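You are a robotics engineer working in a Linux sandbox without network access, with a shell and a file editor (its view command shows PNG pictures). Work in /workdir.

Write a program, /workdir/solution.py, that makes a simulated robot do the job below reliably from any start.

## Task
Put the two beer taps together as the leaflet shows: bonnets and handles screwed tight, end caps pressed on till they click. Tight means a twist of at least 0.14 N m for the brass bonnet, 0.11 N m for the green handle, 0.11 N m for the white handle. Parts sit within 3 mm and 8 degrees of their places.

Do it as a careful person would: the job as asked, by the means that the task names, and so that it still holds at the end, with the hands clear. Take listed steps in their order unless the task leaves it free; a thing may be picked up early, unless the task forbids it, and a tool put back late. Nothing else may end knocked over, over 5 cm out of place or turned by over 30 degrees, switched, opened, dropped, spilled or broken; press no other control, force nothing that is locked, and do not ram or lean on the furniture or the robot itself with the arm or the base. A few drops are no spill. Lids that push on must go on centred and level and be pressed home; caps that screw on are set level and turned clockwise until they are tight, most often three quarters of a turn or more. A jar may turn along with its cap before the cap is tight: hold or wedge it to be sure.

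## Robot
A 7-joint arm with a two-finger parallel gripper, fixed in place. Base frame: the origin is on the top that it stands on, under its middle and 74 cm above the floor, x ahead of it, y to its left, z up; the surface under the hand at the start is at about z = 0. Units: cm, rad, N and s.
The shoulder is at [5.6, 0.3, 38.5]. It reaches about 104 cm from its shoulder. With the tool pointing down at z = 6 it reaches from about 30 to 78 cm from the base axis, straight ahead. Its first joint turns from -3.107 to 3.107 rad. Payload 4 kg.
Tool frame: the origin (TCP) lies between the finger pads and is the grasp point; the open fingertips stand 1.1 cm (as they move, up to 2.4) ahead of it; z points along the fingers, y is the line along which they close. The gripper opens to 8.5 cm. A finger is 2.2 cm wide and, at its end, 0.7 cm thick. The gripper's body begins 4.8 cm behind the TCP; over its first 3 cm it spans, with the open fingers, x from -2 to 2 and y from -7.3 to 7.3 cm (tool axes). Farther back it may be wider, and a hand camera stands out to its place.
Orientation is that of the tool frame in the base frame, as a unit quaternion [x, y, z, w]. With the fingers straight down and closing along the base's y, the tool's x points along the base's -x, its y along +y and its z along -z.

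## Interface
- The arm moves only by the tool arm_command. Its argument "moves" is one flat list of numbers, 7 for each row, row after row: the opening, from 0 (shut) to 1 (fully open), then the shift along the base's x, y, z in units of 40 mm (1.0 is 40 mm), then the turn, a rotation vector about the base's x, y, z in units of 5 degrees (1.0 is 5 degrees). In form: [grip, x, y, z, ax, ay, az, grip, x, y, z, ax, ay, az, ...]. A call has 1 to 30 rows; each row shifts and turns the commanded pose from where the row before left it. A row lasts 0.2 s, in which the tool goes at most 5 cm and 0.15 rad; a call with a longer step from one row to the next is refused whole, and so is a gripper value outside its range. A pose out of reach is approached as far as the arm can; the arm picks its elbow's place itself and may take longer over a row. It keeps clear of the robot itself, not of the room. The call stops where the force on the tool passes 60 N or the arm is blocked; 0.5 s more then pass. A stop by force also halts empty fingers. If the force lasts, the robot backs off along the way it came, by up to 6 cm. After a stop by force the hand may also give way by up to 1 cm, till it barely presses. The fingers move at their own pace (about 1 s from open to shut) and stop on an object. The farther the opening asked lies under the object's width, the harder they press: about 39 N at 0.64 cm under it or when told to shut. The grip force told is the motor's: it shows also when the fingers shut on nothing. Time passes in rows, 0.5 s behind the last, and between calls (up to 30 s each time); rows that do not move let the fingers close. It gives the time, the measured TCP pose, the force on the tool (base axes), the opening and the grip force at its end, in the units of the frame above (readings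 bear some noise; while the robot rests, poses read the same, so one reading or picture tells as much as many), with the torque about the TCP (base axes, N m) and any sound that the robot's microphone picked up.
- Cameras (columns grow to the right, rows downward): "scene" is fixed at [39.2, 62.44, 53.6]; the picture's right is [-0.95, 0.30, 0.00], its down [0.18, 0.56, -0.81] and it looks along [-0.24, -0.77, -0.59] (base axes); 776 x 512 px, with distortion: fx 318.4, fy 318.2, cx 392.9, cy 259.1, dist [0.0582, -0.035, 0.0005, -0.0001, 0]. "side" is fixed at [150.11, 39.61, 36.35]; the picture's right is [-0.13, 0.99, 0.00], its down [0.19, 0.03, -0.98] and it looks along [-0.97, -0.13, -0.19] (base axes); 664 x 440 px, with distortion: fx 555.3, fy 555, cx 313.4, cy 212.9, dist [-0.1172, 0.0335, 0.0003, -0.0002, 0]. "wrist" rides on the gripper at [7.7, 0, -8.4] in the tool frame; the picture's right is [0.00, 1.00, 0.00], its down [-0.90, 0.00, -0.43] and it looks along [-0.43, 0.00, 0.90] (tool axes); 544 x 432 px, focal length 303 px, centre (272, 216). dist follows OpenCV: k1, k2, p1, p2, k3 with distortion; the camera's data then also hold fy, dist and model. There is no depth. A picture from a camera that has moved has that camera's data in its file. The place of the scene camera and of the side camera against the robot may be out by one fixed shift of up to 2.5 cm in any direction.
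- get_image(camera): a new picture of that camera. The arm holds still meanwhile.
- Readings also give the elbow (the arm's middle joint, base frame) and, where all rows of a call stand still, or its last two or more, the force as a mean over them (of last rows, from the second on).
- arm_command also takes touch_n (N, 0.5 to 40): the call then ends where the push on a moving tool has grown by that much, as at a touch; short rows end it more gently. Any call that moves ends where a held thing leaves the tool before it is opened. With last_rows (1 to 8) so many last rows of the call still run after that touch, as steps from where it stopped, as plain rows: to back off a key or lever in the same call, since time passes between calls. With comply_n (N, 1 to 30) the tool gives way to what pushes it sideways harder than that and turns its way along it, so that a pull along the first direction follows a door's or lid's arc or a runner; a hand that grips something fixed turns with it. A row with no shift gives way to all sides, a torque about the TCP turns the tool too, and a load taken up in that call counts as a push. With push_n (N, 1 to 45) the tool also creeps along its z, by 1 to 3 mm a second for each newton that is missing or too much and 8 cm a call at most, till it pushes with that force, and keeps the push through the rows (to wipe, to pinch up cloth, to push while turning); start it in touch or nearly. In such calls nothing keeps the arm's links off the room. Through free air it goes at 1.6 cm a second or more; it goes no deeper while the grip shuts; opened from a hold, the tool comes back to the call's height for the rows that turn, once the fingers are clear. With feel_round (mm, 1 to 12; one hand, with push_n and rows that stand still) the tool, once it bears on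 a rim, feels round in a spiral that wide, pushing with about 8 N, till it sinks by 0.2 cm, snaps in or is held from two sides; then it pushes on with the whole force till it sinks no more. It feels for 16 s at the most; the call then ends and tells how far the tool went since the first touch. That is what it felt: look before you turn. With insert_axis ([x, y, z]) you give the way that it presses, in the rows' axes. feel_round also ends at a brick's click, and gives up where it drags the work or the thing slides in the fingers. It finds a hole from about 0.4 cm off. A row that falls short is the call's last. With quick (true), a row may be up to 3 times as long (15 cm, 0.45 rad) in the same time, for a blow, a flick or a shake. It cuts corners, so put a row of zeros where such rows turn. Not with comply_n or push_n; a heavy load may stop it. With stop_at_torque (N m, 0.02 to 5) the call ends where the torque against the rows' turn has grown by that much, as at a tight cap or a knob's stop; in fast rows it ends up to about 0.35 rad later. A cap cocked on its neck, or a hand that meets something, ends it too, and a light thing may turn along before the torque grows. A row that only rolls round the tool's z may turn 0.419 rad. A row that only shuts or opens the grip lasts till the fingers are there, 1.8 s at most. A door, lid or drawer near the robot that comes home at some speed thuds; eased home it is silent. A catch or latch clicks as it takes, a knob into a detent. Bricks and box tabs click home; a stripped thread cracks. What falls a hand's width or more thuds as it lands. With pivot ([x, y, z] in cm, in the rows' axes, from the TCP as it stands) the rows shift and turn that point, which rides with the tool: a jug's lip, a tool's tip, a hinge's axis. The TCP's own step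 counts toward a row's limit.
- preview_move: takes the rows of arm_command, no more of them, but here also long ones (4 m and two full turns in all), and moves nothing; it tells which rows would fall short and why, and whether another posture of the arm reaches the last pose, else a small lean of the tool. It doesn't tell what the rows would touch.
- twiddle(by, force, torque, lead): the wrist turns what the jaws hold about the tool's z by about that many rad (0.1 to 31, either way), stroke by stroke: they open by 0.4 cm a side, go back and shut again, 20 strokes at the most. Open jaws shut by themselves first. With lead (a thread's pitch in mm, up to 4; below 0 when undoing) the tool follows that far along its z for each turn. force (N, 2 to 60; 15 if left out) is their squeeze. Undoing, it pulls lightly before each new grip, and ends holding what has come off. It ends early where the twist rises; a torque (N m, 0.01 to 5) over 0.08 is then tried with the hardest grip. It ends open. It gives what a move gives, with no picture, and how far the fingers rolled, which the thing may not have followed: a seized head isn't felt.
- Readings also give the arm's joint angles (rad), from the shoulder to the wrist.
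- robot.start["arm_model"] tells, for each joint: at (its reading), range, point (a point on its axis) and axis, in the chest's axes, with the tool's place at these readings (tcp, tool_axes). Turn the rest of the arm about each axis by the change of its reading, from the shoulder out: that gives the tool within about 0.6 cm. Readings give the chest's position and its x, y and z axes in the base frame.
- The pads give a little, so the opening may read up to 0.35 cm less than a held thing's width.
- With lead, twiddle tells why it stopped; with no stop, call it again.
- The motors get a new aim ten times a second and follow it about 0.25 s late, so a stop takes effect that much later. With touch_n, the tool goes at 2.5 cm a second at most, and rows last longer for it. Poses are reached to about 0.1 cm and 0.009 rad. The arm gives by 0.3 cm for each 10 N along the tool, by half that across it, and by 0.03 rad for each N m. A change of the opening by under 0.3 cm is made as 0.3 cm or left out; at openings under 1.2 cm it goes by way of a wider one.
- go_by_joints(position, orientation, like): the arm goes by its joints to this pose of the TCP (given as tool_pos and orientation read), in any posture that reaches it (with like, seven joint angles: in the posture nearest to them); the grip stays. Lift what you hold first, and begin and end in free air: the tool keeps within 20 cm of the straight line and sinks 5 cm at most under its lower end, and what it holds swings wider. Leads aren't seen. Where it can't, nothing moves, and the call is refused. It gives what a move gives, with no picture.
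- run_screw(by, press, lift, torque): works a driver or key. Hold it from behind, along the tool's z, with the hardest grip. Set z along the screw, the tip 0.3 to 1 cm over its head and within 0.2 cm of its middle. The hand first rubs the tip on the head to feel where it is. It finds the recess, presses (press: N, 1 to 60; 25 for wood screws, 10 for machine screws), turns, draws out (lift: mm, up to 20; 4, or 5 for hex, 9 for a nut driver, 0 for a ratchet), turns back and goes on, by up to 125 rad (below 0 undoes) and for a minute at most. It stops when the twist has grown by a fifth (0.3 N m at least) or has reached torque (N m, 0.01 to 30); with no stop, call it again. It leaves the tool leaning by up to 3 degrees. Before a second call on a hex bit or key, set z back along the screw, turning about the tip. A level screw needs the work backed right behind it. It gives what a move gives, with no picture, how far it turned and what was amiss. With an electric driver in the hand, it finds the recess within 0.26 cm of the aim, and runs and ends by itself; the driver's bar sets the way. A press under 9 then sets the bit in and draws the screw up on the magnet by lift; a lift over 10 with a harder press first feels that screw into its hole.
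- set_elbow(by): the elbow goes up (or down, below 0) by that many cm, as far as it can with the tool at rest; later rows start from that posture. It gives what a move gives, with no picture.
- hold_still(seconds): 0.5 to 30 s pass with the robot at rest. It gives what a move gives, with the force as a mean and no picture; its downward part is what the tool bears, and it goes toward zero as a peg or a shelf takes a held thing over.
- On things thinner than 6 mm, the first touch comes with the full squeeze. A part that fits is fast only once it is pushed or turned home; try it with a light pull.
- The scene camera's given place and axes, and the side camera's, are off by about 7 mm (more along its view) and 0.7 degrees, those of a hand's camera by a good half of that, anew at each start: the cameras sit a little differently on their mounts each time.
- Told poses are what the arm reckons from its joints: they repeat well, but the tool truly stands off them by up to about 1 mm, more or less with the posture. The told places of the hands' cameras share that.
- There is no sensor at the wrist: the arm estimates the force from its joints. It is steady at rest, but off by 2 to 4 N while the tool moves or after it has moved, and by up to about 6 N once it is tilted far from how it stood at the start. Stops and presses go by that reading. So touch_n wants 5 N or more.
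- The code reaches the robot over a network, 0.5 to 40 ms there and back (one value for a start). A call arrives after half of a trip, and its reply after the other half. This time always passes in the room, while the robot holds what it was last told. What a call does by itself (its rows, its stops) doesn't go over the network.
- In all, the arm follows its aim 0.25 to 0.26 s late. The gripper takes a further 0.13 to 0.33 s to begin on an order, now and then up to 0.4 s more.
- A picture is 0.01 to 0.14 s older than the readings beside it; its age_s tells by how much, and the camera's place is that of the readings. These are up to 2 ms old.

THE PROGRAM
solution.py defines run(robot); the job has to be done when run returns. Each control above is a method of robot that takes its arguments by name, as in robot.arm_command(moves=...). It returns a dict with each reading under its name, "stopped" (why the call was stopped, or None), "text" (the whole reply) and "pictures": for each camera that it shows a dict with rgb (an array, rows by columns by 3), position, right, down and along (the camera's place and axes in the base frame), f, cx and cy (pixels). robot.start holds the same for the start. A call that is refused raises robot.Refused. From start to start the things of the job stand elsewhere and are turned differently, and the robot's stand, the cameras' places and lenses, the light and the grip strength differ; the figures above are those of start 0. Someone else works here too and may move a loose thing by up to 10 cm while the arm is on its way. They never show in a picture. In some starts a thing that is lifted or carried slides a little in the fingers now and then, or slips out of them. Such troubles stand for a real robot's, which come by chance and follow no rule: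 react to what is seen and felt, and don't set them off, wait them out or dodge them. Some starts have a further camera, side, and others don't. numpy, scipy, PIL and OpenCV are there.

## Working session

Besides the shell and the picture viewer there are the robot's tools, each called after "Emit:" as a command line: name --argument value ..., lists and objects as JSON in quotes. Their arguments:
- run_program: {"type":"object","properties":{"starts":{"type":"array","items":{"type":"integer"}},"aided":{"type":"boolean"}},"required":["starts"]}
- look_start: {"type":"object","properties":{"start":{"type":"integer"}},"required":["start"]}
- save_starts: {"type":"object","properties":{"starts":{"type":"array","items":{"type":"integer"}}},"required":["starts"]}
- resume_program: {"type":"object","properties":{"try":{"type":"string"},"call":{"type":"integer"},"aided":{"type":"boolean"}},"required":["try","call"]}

Start 0 reads:
clock: 0.0
tool_pos: [41.75, -3.47, 39.34]
orientation: [0.0, 1.0, 0.0, 0.0]
contact_force: [0.0, 0.0, 0.0]
moment: [0.0, 0.0, 0.0]
finger_gap: 8.52
grasp_force: 0.0
joint angles: [-2.269, -0.686, -1.386, 1.719, -0.672, 1.573, -2.208]
elbow: [22.59, 21.51, 70.72]
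chest position: [-0.0, -0.02, 38.47]
chest axes: [[1.0, 0.0004, 0.0], [-0.0004, 1.0, 0.0], [0.0, 0.0, 1.0]]
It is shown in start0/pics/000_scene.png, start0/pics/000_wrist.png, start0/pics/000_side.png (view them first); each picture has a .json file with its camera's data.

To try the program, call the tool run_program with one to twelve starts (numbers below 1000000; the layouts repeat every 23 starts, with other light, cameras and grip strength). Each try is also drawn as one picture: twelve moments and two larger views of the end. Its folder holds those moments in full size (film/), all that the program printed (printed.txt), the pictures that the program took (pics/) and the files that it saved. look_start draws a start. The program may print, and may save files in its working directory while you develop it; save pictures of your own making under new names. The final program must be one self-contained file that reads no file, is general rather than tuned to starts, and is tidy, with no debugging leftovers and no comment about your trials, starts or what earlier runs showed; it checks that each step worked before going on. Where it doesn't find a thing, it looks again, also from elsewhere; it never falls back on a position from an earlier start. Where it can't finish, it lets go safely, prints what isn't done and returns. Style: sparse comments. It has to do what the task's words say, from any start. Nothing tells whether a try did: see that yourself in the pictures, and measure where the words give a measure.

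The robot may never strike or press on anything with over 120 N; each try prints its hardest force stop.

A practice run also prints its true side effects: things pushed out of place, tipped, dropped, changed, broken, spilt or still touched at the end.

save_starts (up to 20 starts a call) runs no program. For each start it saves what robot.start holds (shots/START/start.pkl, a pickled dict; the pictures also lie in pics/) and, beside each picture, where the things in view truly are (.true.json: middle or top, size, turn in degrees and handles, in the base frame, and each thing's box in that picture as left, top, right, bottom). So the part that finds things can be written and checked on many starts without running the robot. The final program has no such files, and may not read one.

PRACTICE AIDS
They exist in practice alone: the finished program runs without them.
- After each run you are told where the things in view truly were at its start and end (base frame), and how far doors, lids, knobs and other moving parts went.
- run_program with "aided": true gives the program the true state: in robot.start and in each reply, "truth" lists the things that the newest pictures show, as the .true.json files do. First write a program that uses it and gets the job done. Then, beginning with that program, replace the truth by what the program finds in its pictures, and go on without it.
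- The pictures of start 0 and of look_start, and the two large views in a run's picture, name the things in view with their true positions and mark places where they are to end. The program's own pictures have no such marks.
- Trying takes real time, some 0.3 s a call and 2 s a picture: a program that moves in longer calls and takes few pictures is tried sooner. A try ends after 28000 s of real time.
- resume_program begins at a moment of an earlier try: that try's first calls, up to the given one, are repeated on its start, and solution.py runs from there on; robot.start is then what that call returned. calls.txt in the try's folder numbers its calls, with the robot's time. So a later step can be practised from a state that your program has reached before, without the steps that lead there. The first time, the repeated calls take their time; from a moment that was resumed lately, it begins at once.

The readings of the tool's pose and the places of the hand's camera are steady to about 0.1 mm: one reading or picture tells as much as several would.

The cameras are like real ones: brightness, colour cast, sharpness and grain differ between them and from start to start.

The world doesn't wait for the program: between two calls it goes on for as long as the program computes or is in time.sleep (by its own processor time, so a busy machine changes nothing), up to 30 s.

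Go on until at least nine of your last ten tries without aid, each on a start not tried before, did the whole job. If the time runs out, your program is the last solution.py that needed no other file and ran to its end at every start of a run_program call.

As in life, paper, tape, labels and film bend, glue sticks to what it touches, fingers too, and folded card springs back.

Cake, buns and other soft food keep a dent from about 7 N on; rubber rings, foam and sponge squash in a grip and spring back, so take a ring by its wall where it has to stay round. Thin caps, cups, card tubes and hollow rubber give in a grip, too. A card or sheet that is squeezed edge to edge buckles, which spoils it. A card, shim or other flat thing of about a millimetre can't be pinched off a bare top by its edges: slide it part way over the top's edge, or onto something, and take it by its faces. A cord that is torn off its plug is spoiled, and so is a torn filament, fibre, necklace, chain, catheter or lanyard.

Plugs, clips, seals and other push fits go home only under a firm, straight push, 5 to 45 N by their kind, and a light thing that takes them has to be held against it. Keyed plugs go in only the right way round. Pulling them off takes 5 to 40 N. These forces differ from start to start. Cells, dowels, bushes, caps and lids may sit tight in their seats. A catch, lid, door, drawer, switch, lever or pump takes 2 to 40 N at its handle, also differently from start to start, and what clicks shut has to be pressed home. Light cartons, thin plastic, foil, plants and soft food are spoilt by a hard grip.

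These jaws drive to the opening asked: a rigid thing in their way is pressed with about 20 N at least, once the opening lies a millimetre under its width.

```bash
cd /workdir; ls -laR . | head -50; for f in start0/pics/*.json; do echo $f; cat $f; echo; done; nproc; python3 -V
```

```text
.:
total 16
drwxr-xr-x  4 agent agent 4096 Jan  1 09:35 .
drwxr-xr-x 22 root  root  4096 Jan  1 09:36 ..
drwxr-xr-x  2 agent agent 4096 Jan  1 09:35 pics
drwxr-xr-x  3 agent agent 4096 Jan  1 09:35 start0

./pics:
total 8
drwxr-xr-x 2 agent agent 4096 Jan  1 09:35 .
drwxr-xr-x 4 agent agent 4096 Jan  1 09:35 ..

./start0:
total 12
drwxr-xr-x 3 agent agent 4096 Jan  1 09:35 .
drwxr-xr-x 4 agent agent 4096 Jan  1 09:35 ..
drwxr-xr-x 2 agent agent 4096 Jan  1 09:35 pics

./start0/pics:
total 1488
drwxr-xr-x 2 agent agent   4096 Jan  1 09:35 .
drwxr-xr-x 3 agent agent   4096 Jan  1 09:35 ..
-rw-r--r-- 1 agent agent    271 Jan  1  1970 000_scene.json
-rw-r--r-- 1 agent agent 658806 Jan  1  1970 000_scene.png
-rw-r--r-- 1 agent agent    270 Jan  1  1970 000_side.json
-rw-r--r-- 1 agent agent 464151 Jan  1  1970 000_side.png
-rw-r--r-- 1 agent agent    187 Jan  1  1970 000_wrist.json
-rw-r--r-- 1 agent agent 374579 Jan  1  1970 000_wrist.png
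start0/pics/000_scene.json
{"position": [39.2, 62.44, 53.6], "right": [-0.9539, 0.3002, 0.0], "down": [0.1772, 0.5629, -0.8073], "along": [-0.2424, -0.7701, -0.5901], "f": 318.4, "cx": 392.9, "cy": 259.1, "fy": 318.2, "dist": [0.0582, -0.035, 0.0005, -0.0001, 0], "model": "radial", "age_s": 0.133}
start0/pics/000_side.json
{"position": [150.11, 39.61, 36.35], "right": [-0.134, 0.991, 0.0], "down": [0.1923, 0.026, -0.981], "along": [-0.9721, -0.1315, -0.194], "f": 555.3, "cx": 313.4, "cy": 212.9, "fy": 555.0, "dist": [-0.1172, 0.0335, 0.0003, -0.0002, 0], "model": "radial", "age_s": 0.128}
start0/pics/000_wrist.json
{"position": [34.09, -3.5, 47.8], "right": [-0.0002, 1.0, 0.0012], "down": [0.9029, -0.0003, 0.43], "along": [0.43, 0.0013, -0.9029], "f": 302.6, "cx": 272.0, "cy": 216.0, "age_s": 0.116}
2
Python 3.13.15
```

View /workdir/start0/pics/000_scene.png

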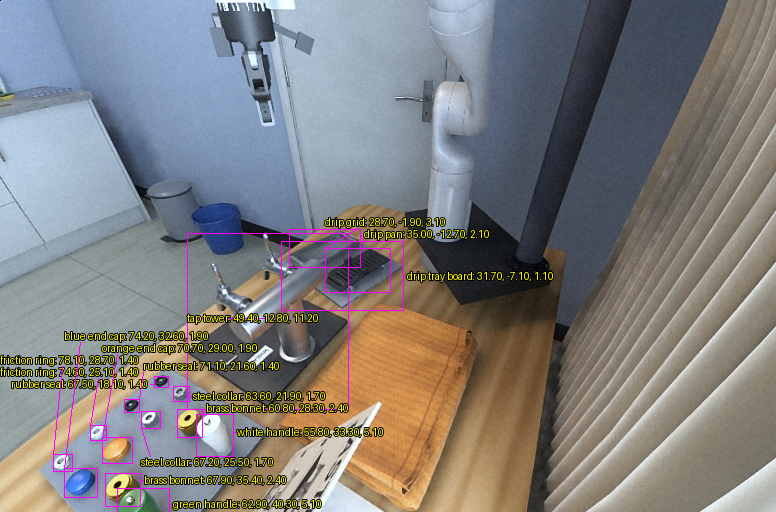

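View /workdir/start0/pics/000_wrist.png

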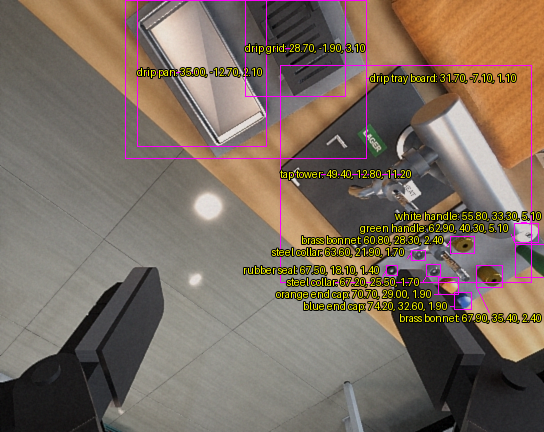

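View /workdir/start0/pics/000_side.png

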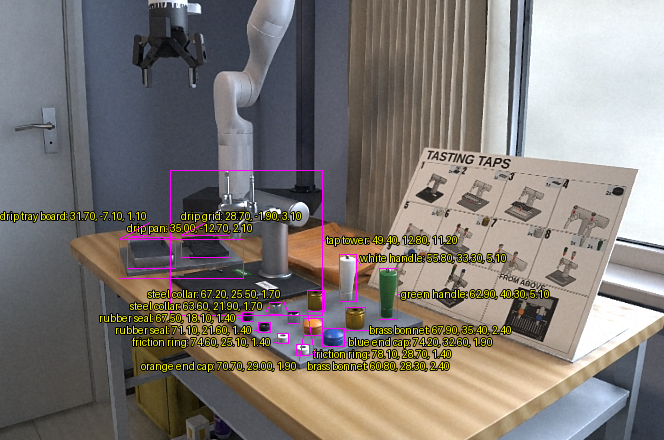

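Emit:
save_starts --starts '[0,1,2,3,4,5,6,7,8,9,10,11]'

```text
shots/0: start.pkl, pics/000_scene.true.json, pics/000_wrist.true.json, pics/000_side.true.json
shots/1: start.pkl, pics/000_scene.true.json, pics/000_wrist.true.json, pics/000_side.true.json
shots/2: start.pkl, pics/000_scene.true.json, pics/000_wrist.true.json, pics/000_side.true.json
shots/3: start.pkl, pics/000_scene.true.json, pics/000_wrist.true.json, pics/000_side.true.json
shots/4: start.pkl, pics/000_scene.true.json, pics/000_wrist.true.json, pics/000_side.true.json
shots/5: start.pkl, pics/000_scene.true.json, pics/000_wrist.true.json, pics/000_side.true.json
shots/6: start.pkl, pics/000_scene.true.json, pics/000_wrist.true.json, pics/000_side.true.json
shots/7: start.pkl, pics/000_scene.true.json, pics/000_wrist.true.json, pics/000_side.true.json
shots/8: start.pkl, pics/000_scene.true.json, pics/000_wrist.true.json, pics/000_side.true.json
shots/9: start.pkl, pics/000_scene.true.json, pics/000_wrist.true.json, pics/000_side.true.json
shots/10: start.pkl, pics/000_scene.true.json, pics/000_wrist.true.json, pics/000_side.true.json
shots/11: start.pkl, pics/000_scene.true.json, pics/000_wrist.true.json, pics/000_side.true.json
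```

Emit:
save_starts --starts '[12,13,14,15,16,17,18,19,20,21,22]'

```text
shots/12: start.pkl, pics/000_scene.true.json, pics/000_wrist.true.json, pics/000_side.true.json
shots/13: start.pkl, pics/000_scene.true.json, pics/000_wrist.true.json, pics/000_side.true.json
shots/14: start.pkl, pics/000_scene.true.json, pics/000_wrist.true.json, pics/000_side.true.json
shots/15: start.pkl, pics/000_scene.true.json, pics/000_wrist.true.json, pics/000_side.true.json
shots/16: start.pkl, pics/000_scene.true.json, pics/000_wrist.true.json, pics/000_side.true.json
shots/17: start.pkl, pics/000_scene.true.json, pics/000_wrist.true.json, pics/000_side.true.json
shots/18: start.pkl, pics/000_scene.true.json, pics/000_wrist.true.json, pics/000_side.true.json
shots/19: start.pkl, pics/000_scene.true.json, pics/000_wrist.true.json, pics/000_side.true.json
shots/20: start.pkl, pics/000_scene.true.json, pics/000_wrist.true.json, pics/000_side.true.json
shots/21: start.pkl, pics/000_scene.true.json, pics/000_wrist.true.json, pics/000_side.true.json
shots/22: start.pkl, pics/000_scene.true.json, pics/000_wrist.true.json, pics/000_side.true.json
```

```bash
cd /workdir; ls -R shots/0; cat shots/0/pics/000_side.true.json; echo; python3 -c "
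import pickle
s=pickle.load(open('shots/0/start.pkl','rb'))
for k,v in s.items():
    if k=='pictures':
        for c,p in v.items():
            print(c,{a:(b.shape if hasattr(b,'shape') else b) for a,b in p.items()})
    else: print(k,v)
"; pip list 2>/dev/null
```

```text
shots/0:
pics
start.pkl

shots/0/pics:
000_scene.json
000_scene.png
000_scene.true.json
000_side.json
000_side.png
000_side.true.json
000_wrist.json
000_wrist.png
000_wrist.true.json
{"time_s": 0.0, "things": [{"name": "tap tower", "centre": [49.4, 12.8, 11.2], "size": [22.0, 22.0, 22.4], "yaw": 42.0, "tilt": 0, "foot_top_z": [0.0, 22.4], "box": [170, 170, 322, 315]}, {"name": "drip pan", "centre": [35.0, -12.7, 2.1], "size": [17.8, 8.5, 2.2], "yaw": 30.0, "tilt": 0, "foot_top_z": [1.0, 3.2], "box": [127, 237, 175, 268]}, {"name": "drip grid", "centre": [28.7, -1.9, 3.1], "size": [16.9, 7.6, 1.8], "yaw": 30.0, "tilt": 0, "foot_top_z": [2.2, 4.0], "box": [181, 235, 229, 257]}, {"name": "rubber seal", "centre": [67.5, 18.1, 1.4], "size": [1.8, 1.7, 0.8], "yaw": 45.0, "tilt": 0, "foot_top_z": [1.0, 1.8], "box": [242, 312, 253, 321]}, {"name": "friction ring", "centre": [74.6, 25.1, 1.4], "size": [1.8, 1.7, 0.8], "yaw": 45.0, "tilt": 0, "foot_top_z": [1.0, 1.8], "box": [277, 333, 288, 343]}, {"name": "steel collar", "centre": [63.6, 21.9, 1.7], "size": [1.9, 1.8, 1.4], "yaw": 45.0, "tilt": 0, "foot_top_z": [1.0, 2.4], "box": [269, 302, 281, 314]}, {"name": "rubber seal", "centre": [71.1, 21.6, 1.4], "size": [1.8, 1.7, 0.8], "yaw": 45.0, "tilt": 0, "foot_top_z": [1.0, 1.8], "box": [258, 322, 270, 332]}, {"name": "friction ring", "centre": [78.1, 28.7, 1.4], "size": [1.8, 1.7, 0.8], "yaw": 45.0, "tilt": 0, "foot_top_z": [1.0, 1.8], "box": [296, 344, 309, 355]}, {"name": "steel collar", "centre": [67.2, 25.5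, 1.7], "size": [1.9, 1.8, 1.4], "yaw": 45.0, "tilt": 0, "foot_top_z": [1.0, 2.4], "box": [287, 311, 299, 323]}, {"name": "brass bonnet", "centre": [60.8, 28.3, 2.4], "size": [3.0, 2.9, 2.8], "yaw": 45.0, "tilt": 0, "foot_top_z": [1.0, 3.8], "box": [307, 290, 324, 311]}, {"name": "green handle", "centre": [62.9, 40.3, 5.1], "size": [2.9, 2.9, 8.2], "yaw": 45.0, "tilt": 0, "foot_top_z": [1.0, 9.2], "box": [379, 268, 397, 319]}, {"name": "orange end cap", "centre": [70.7, 29.0, 1.9], "size": [3.0, 3.0, 1.8], "yaw": 45.0, "tilt": 0, "foot_top_z": [1.0, 2.9], "box": [303, 318, 322, 335]}, {"name": "brass bonnet", "centre": [67.9, 35.4, 2.4], "size": [3.0, 2.9, 2.8], "yaw": 45.0, "tilt": 0, "foot_top_z": [1.0, 3.8], "box": [345, 307, 365, 330]}, {"name": "white handle", "centre": [55.8, 33.3, 5.1], "size": [2.9, 2.9, 8.2], "yaw": 45.0, "tilt": 0, "foot_top_z": [1.0, 9.2], "box": [339, 254, 356, 301]}, {"name": "blue end cap", "centre": [74.2, 32.6, 1.9], "size": [3.0, 3.0, 1.8], "yaw": 45.0, "tilt": 0, "foot_top_z": [1.0, 2.9], "box": [322, 328, 344, 346]}, {"name": "drip tray board", "centre": [31.7, -7.1, 1.1], "size": [21.0, 25.0, 2.2], "yaw": 30.0, "tilt": 0, "foot_top_z": [0.0, 2.2], "box": [119, 239, 243, 278]}]}
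stopped None
text clock: 0.0
tool_pos: [41.75, -3.47, 39.34]
orientation: [0.0, 1.0, 0.0, 0.0]
contact_force: [0.0, 0.0, 0.0]
moment: [0.0, 0.0, 0.0]
finger_gap: 8.52
grasp_force: 0.0
joint angles: [-2.269, -0.686, -1.386, 1.719, -0.672, 1.573, -2.208]
elbow: [22.59, 21.51, 70.72]
chest position: [-0.0, -0.02, 38.47]
chest axes: [[1.0, 0.0004, 0.0], [-0.0004, 1.0, 0.0], [0.0, 0.0, 1.0]]
clock 0.0
tool_pos [41.75, -3.47, 39.34]
orientation [0.0, 1.0, 0.0, 0.0]
contact_force [0.0, 0.0, 0.0]
moment [0.0, 0.0, 0.0]
finger_gap 8.52
grasp_force 0.0
joint angles [-2.269, -0.686, -1.386, 1.719, -0.672, 1.573, -2.208]
elbow [22.59, 21.51, 70.72]
chest position [-0.0, -0.02, 38.47]
chest axes [[1.0, 0.0004, 0.0], [-0.0004, 1.0, 0.0], [0.0, 0.0, 1.0]]
scene {'position': (3,), 'right': (3,), 'down': (3,), 'along': (3,), 'f': 318.4, 'cx': 392.9, 'cy': 259.1, 'fy': 318.2, 'dist': (5,), 'model': 'radial', 'age_s': 0.133, 'rgb': (512, 776, 3)}
wrist {'position': (3,), 'right': (3,), 'down': (3,), 'along': (3,), 'f': 302.6, 'cx': 272.0, 'cy': 216.0, 'age_s': 0.116, 'rgb': (432, 544, 3)}
side {'position': (3,), 'right': (3,), 'down': (3,), 'along': (3,), 'f': 555.3, 'cx': 313.4, 'cy': 212.9, 'fy': 555.0, 'dist': (5,), 'model': 'radial', 'age_s': 0.128, 'rgb': (440, 664, 3)}
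arm_model {'at': [-2.26893, -0.68539, -1.38614, 1.71828, -0.67195, 1.57237, -2.20784], 'range': [[-3.05433, 3.05433], [-2.19911, 2.19911], [-3.05433, 3.05433], [0.03491, 2.53073], [-3.05433, 3.05433], [-2.04204, 2.04204], [-3.05433, 3.05433]], 'point': [[6.0, 0.0, -12.83], [5.59, 0.35, 0.0], [13.66, 10.96, 16.29], [22.62, 21.46, 32.18], [35.42, 4.99, 31.81], [41.73, -3.51, 31.82], [41.75, -3.49, 15.07]], 'axis': [[0.0, 0.0, 1.0], [0.766, -0.6428, 0.0], [-0.4069, -0.4849, -0.7741], [0.6298, 0.4649, -0.6223], [-0.5947, 0.804, -0.0012], [0.804, 0.5947, 0.0003], [0.0, -0.0005, 1.0]], 'slides': [False, False, False, False, False, False, False], 'tcp': [41.75, -3.49, 0.87], 'tool_axes': [[-1.0, 0.0002, 0.0], [0.0002, 1.0, 0.0005], [0.0, 0.0005, -1.0]]}
```

```bash
cd /workdir; cat > tab.py <<'E'
import json,glob,pickle,sys
for s in range(23):
    th={}
    for c in ('scene','side','wrist'):
        try: d=json.load(open(f'shots/{s}/pics/000_{c}.true.json'))
        except: continue
        for t in d['things']: th[(t['name'],tuple(t['centre']))]=t
    st=pickle.load(open(f'shots/{s}/start.pkl','rb'))
    print('==',s,st['tool_pos'],st['orientation'],[k for k in st if k in('scene','side','wrist')], st['scene']['position'], st.get('side',{}).get('position'), st['wrist']['f'], st['wrist']['rgb'].shape, st['wrist'].get('dist'))
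    for k,t in sorted(th.items()): print('   ',t['name'],t['centre'],t['size'],t['yaw'],t['foot_top_z'])
E
python3 tab.py | head -150; python3 tab.py | grep ==; python3 -c "import scipy,cv2,numpy,PIL;print(scipy.__version__,cv2.__version__,numpy.__version__)"; python3 -c "import matplotlib"; free -g
```

```text
1.16.1 4.12.0 2.3.5
               total        used        free      shared  buff/cache   available
Mem:               3           0           3           0           0           3
Swap:              0           0           0Traceback (most recent call last):
  File "/workdir/tab.py", line 9, in <module>
    print('==',s,st['tool_pos'],st['orientation'],[k for k in st if k in('scene','side','wrist')], st['scene']['position'], st.get('side',{}).get('position'), st['wrist']['f'], st['wrist']['rgb'].shape, st['wrist'].get('dist'))
                                                                                                   ~~^^^^^^^^^
KeyError: 'scene'
Traceback (most recent call last):
  File "/workdir/tab.py", line 9, in <module>
    print('==',s,st['tool_pos'],st['orientation'],[k for k in st if k in('scene','side','wrist')], st['scene']['position'], st.get('side',{}).get('position'), st['wrist']['f'], st['wrist']['rgb'].shape, st['wrist'].get('dist'))
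                                                                                                   ~~^^^^^^^^^
KeyError: 'scene'
Traceback (most recent call last):
  File "<string>", line 1, in <module>
    import matplotlib
ModuleNotFoundError: No module named 'matplotlib'
```

```bash
cd /workdir; mkdir -p v; python3 -c "
import cv2,numpy as np
for c in ('side','scene','wrist'):
  for j in range(2):
    ims=[cv2.resize(cv2.imread(f'shots/{s}/pics/000_{c}.png'),(500,340),interpolation=cv2.INTER_AREA) if s<23 else np.zeros((340,500,3),np.uint8) for s in range(12*j,12*j+12)]
    cv2.imwrite(f'v/{c}{j}.png',np.vstack([np.hstack(ims[i*4:i*4+4]) for i in range(3)]))
"
```

```text
(no output)
```

```bash
cd /workdir; cat > tab.py <<'E'
import json,glob,pickle,sys
for s in range(23):
    th={}
    for c in ('scene','side','wrist'):
        try: d=json.load(open(f'shots/{s}/pics/000_{c}.true.json'))
        except: continue
        for t in d['things']: th[(t['name'],tuple(t['centre']))]=t
    st=pickle.load(open(f'shots/{s}/start.pkl','rb')); P=st['pictures']
    print('==',s,st['tool_pos'],st['orientation'],list(P), P['scene']['position'], P.get('side',{}).get('position'), P['wrist']['f'], P['wrist']['rgb'].shape, P['wrist'].get('dist'),st['chest position'])
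    for k,t in sorted(th.items()): print('   ',t['name'],t['centre'],t['size'],t['yaw'],t['foot_top_z'])
E
python3 tab.py | head -110; python3 tab.py | grep ==; python3 tab.py | grep -E "tower|board"
```

```text
== 0 [41.75, -3.47, 39.34] [0.0, 1.0, 0.0, 0.0] ['scene', 'wrist', 'side'] [39.2  62.44 53.6 ] [150.11  39.61  36.35] 302.6 (432, 544, 3) None [-0.0, -0.02, 38.47]
    blue end cap [74.2, 32.6, 1.9] [3.0, 3.0, 1.8] 45.0 [1.0, 2.9]
    brass bonnet [60.8, 28.3, 2.4] [3.0, 2.9, 2.8] 45.0 [1.0, 3.8]
    brass bonnet [67.9, 35.4, 2.4] [3.0, 2.9, 2.8] 45.0 [1.0, 3.8]
    drip grid [28.7, -1.9, 3.1] [16.9, 7.6, 1.8] 30.0 [2.2, 4.0]
    drip pan [35.0, -12.7, 2.1] [17.8, 8.5, 2.2] 30.0 [1.0, 3.2]
    drip tray board [31.7, -7.1, 1.1] [21.0, 25.0, 2.2] 30.0 [0.0, 2.2]
    friction ring [74.6, 25.1, 1.4] [1.8, 1.7, 0.8] 45.0 [1.0, 1.8]
    friction ring [78.1, 28.7, 1.4] [1.8, 1.7, 0.8] 45.0 [1.0, 1.8]
    green handle [62.9, 40.3, 5.1] [2.9, 2.9, 8.2] 45.0 [1.0, 9.2]
    orange end cap [70.7, 29.0, 1.9] [3.0, 3.0, 1.8] 45.0 [1.0, 2.9]
    rubber seal [67.5, 18.1, 1.4] [1.8, 1.7, 0.8] 45.0 [1.0, 1.8]
    rubber seal [71.1, 21.6, 1.4] [1.8, 1.7, 0.8] 45.0 [1.0, 1.8]
    steel collar [63.6, 21.9, 1.7] [1.9, 1.8, 1.4] 45.0 [1.0, 2.4]
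    steel collar [67.2, 25.5, 1.7] [1.9, 1.8, 1.4] 45.0 [1.0, 2.4]
    tap tower [49.4, 12.8, 11.2] [22.0, 22.0, 22.4] 42.0 [0.0, 22.4]
    white handle [55.8, 33.3, 5.1] [2.9, 2.9, 8.2] 45.0 [1.0, 9.2]
== 1 [24.84, 38.66, 41.46] [0.0, 1.0, 0.0, 0.0] ['scene', 'wrist', 'side'] [39.28 63.38 68.76] [140.23  33.29  50.11] 302.6 (432, 544, 3) None [0.01, 0.02, 38.49]
    blue end cap [74.2, 32.6, 1.9] [3.0, 3.0, 1.8] 45.0 [1.0, 2.9]
    brass bonnet [60.8, 28.3, 2.4] [3.0, 2.9, 2.8] 45.0 [1.0, 3.8]
    brass bonnet [67.9, 35.4, 2.4] [3.0, 2.9, 2.8] 45.0 [1.0, 3.8]
    drip grid [22.1, -6.2, 3.1] [16.9, 7.6, 1.8] 48.0 [2.2, 4.0]
    drip pan [31.4, -14.6, 2.1] [17.8, 8.5, 2.2] 48.0 [1.0, 3.2]
    friction ring [74.6, 25.1, 1.4] [1.8, 1.7, 0.8] 45.0 [1.0, 1.8]
    friction ring [78.1, 28.7, 1.4] [1.8, 1.7, 0.8] 45.0 [1.0, 1.8]
    green handle [62.9, 40.3, 5.1] [2.9, 2.9, 8.2] 45.0 [1.0, 9.2]
== 0 [41.75, -3.47, 39.34] [0.0, 1.0, 0.0, 0.0] ['scene', 'wrist', 'side'] [39.2  62.44 53.6 ] [150.11  39.61  36.35] 302.6 (432, 544, 3) None [-0.0, -0.02, 38.47]
== 1 [24.84, 38.66, 41.46] [0.0, 1.0, 0.0, 0.0] ['scene', 'wrist', 'side'] [39.28 63.38 68.76] [140.23  33.29  50.11] 302.6 (432, 544, 3) None [0.01, 0.02, 38.49]
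    drip tray board [31.7, -7.1, 1.1] [21.0, 25.0, 2.2] 30.0 [0.0, 2.2]
    tap tower [49.4, 12.8, 11.2] [22.0, 22.0, 22.4] 42.0 [0.0, 22.4]Traceback (most recent call last):
  File "/workdir/tab.py", line 10, in <module>
    for k,t in sorted(th.items()): print('   ',t['name'],t['centre'],t['size'],t['yaw'],t['foot_top_z'])
                                                                     ~^^^^^^^^
KeyError: 'size'
Traceback (most recent call last):
  File "/workdir/tab.py", line 10, in <module>
    for k,t in sorted(th.items()): print('   ',t['name'],t['centre'],t['size'],t['yaw'],t['foot_top_z'])
                                                                     ~^^^^^^^^
KeyError: 'size'
Traceback (most recent call last):
  File "/workdir/tab.py", line 10, in <module>
    for k,t in sorted(th.items()): print('   ',t['name'],t['centre'],t['size'],t['yaw'],t['foot_top_z'])
                                                                     ~^^^^^^^^
KeyError: 'size'
```

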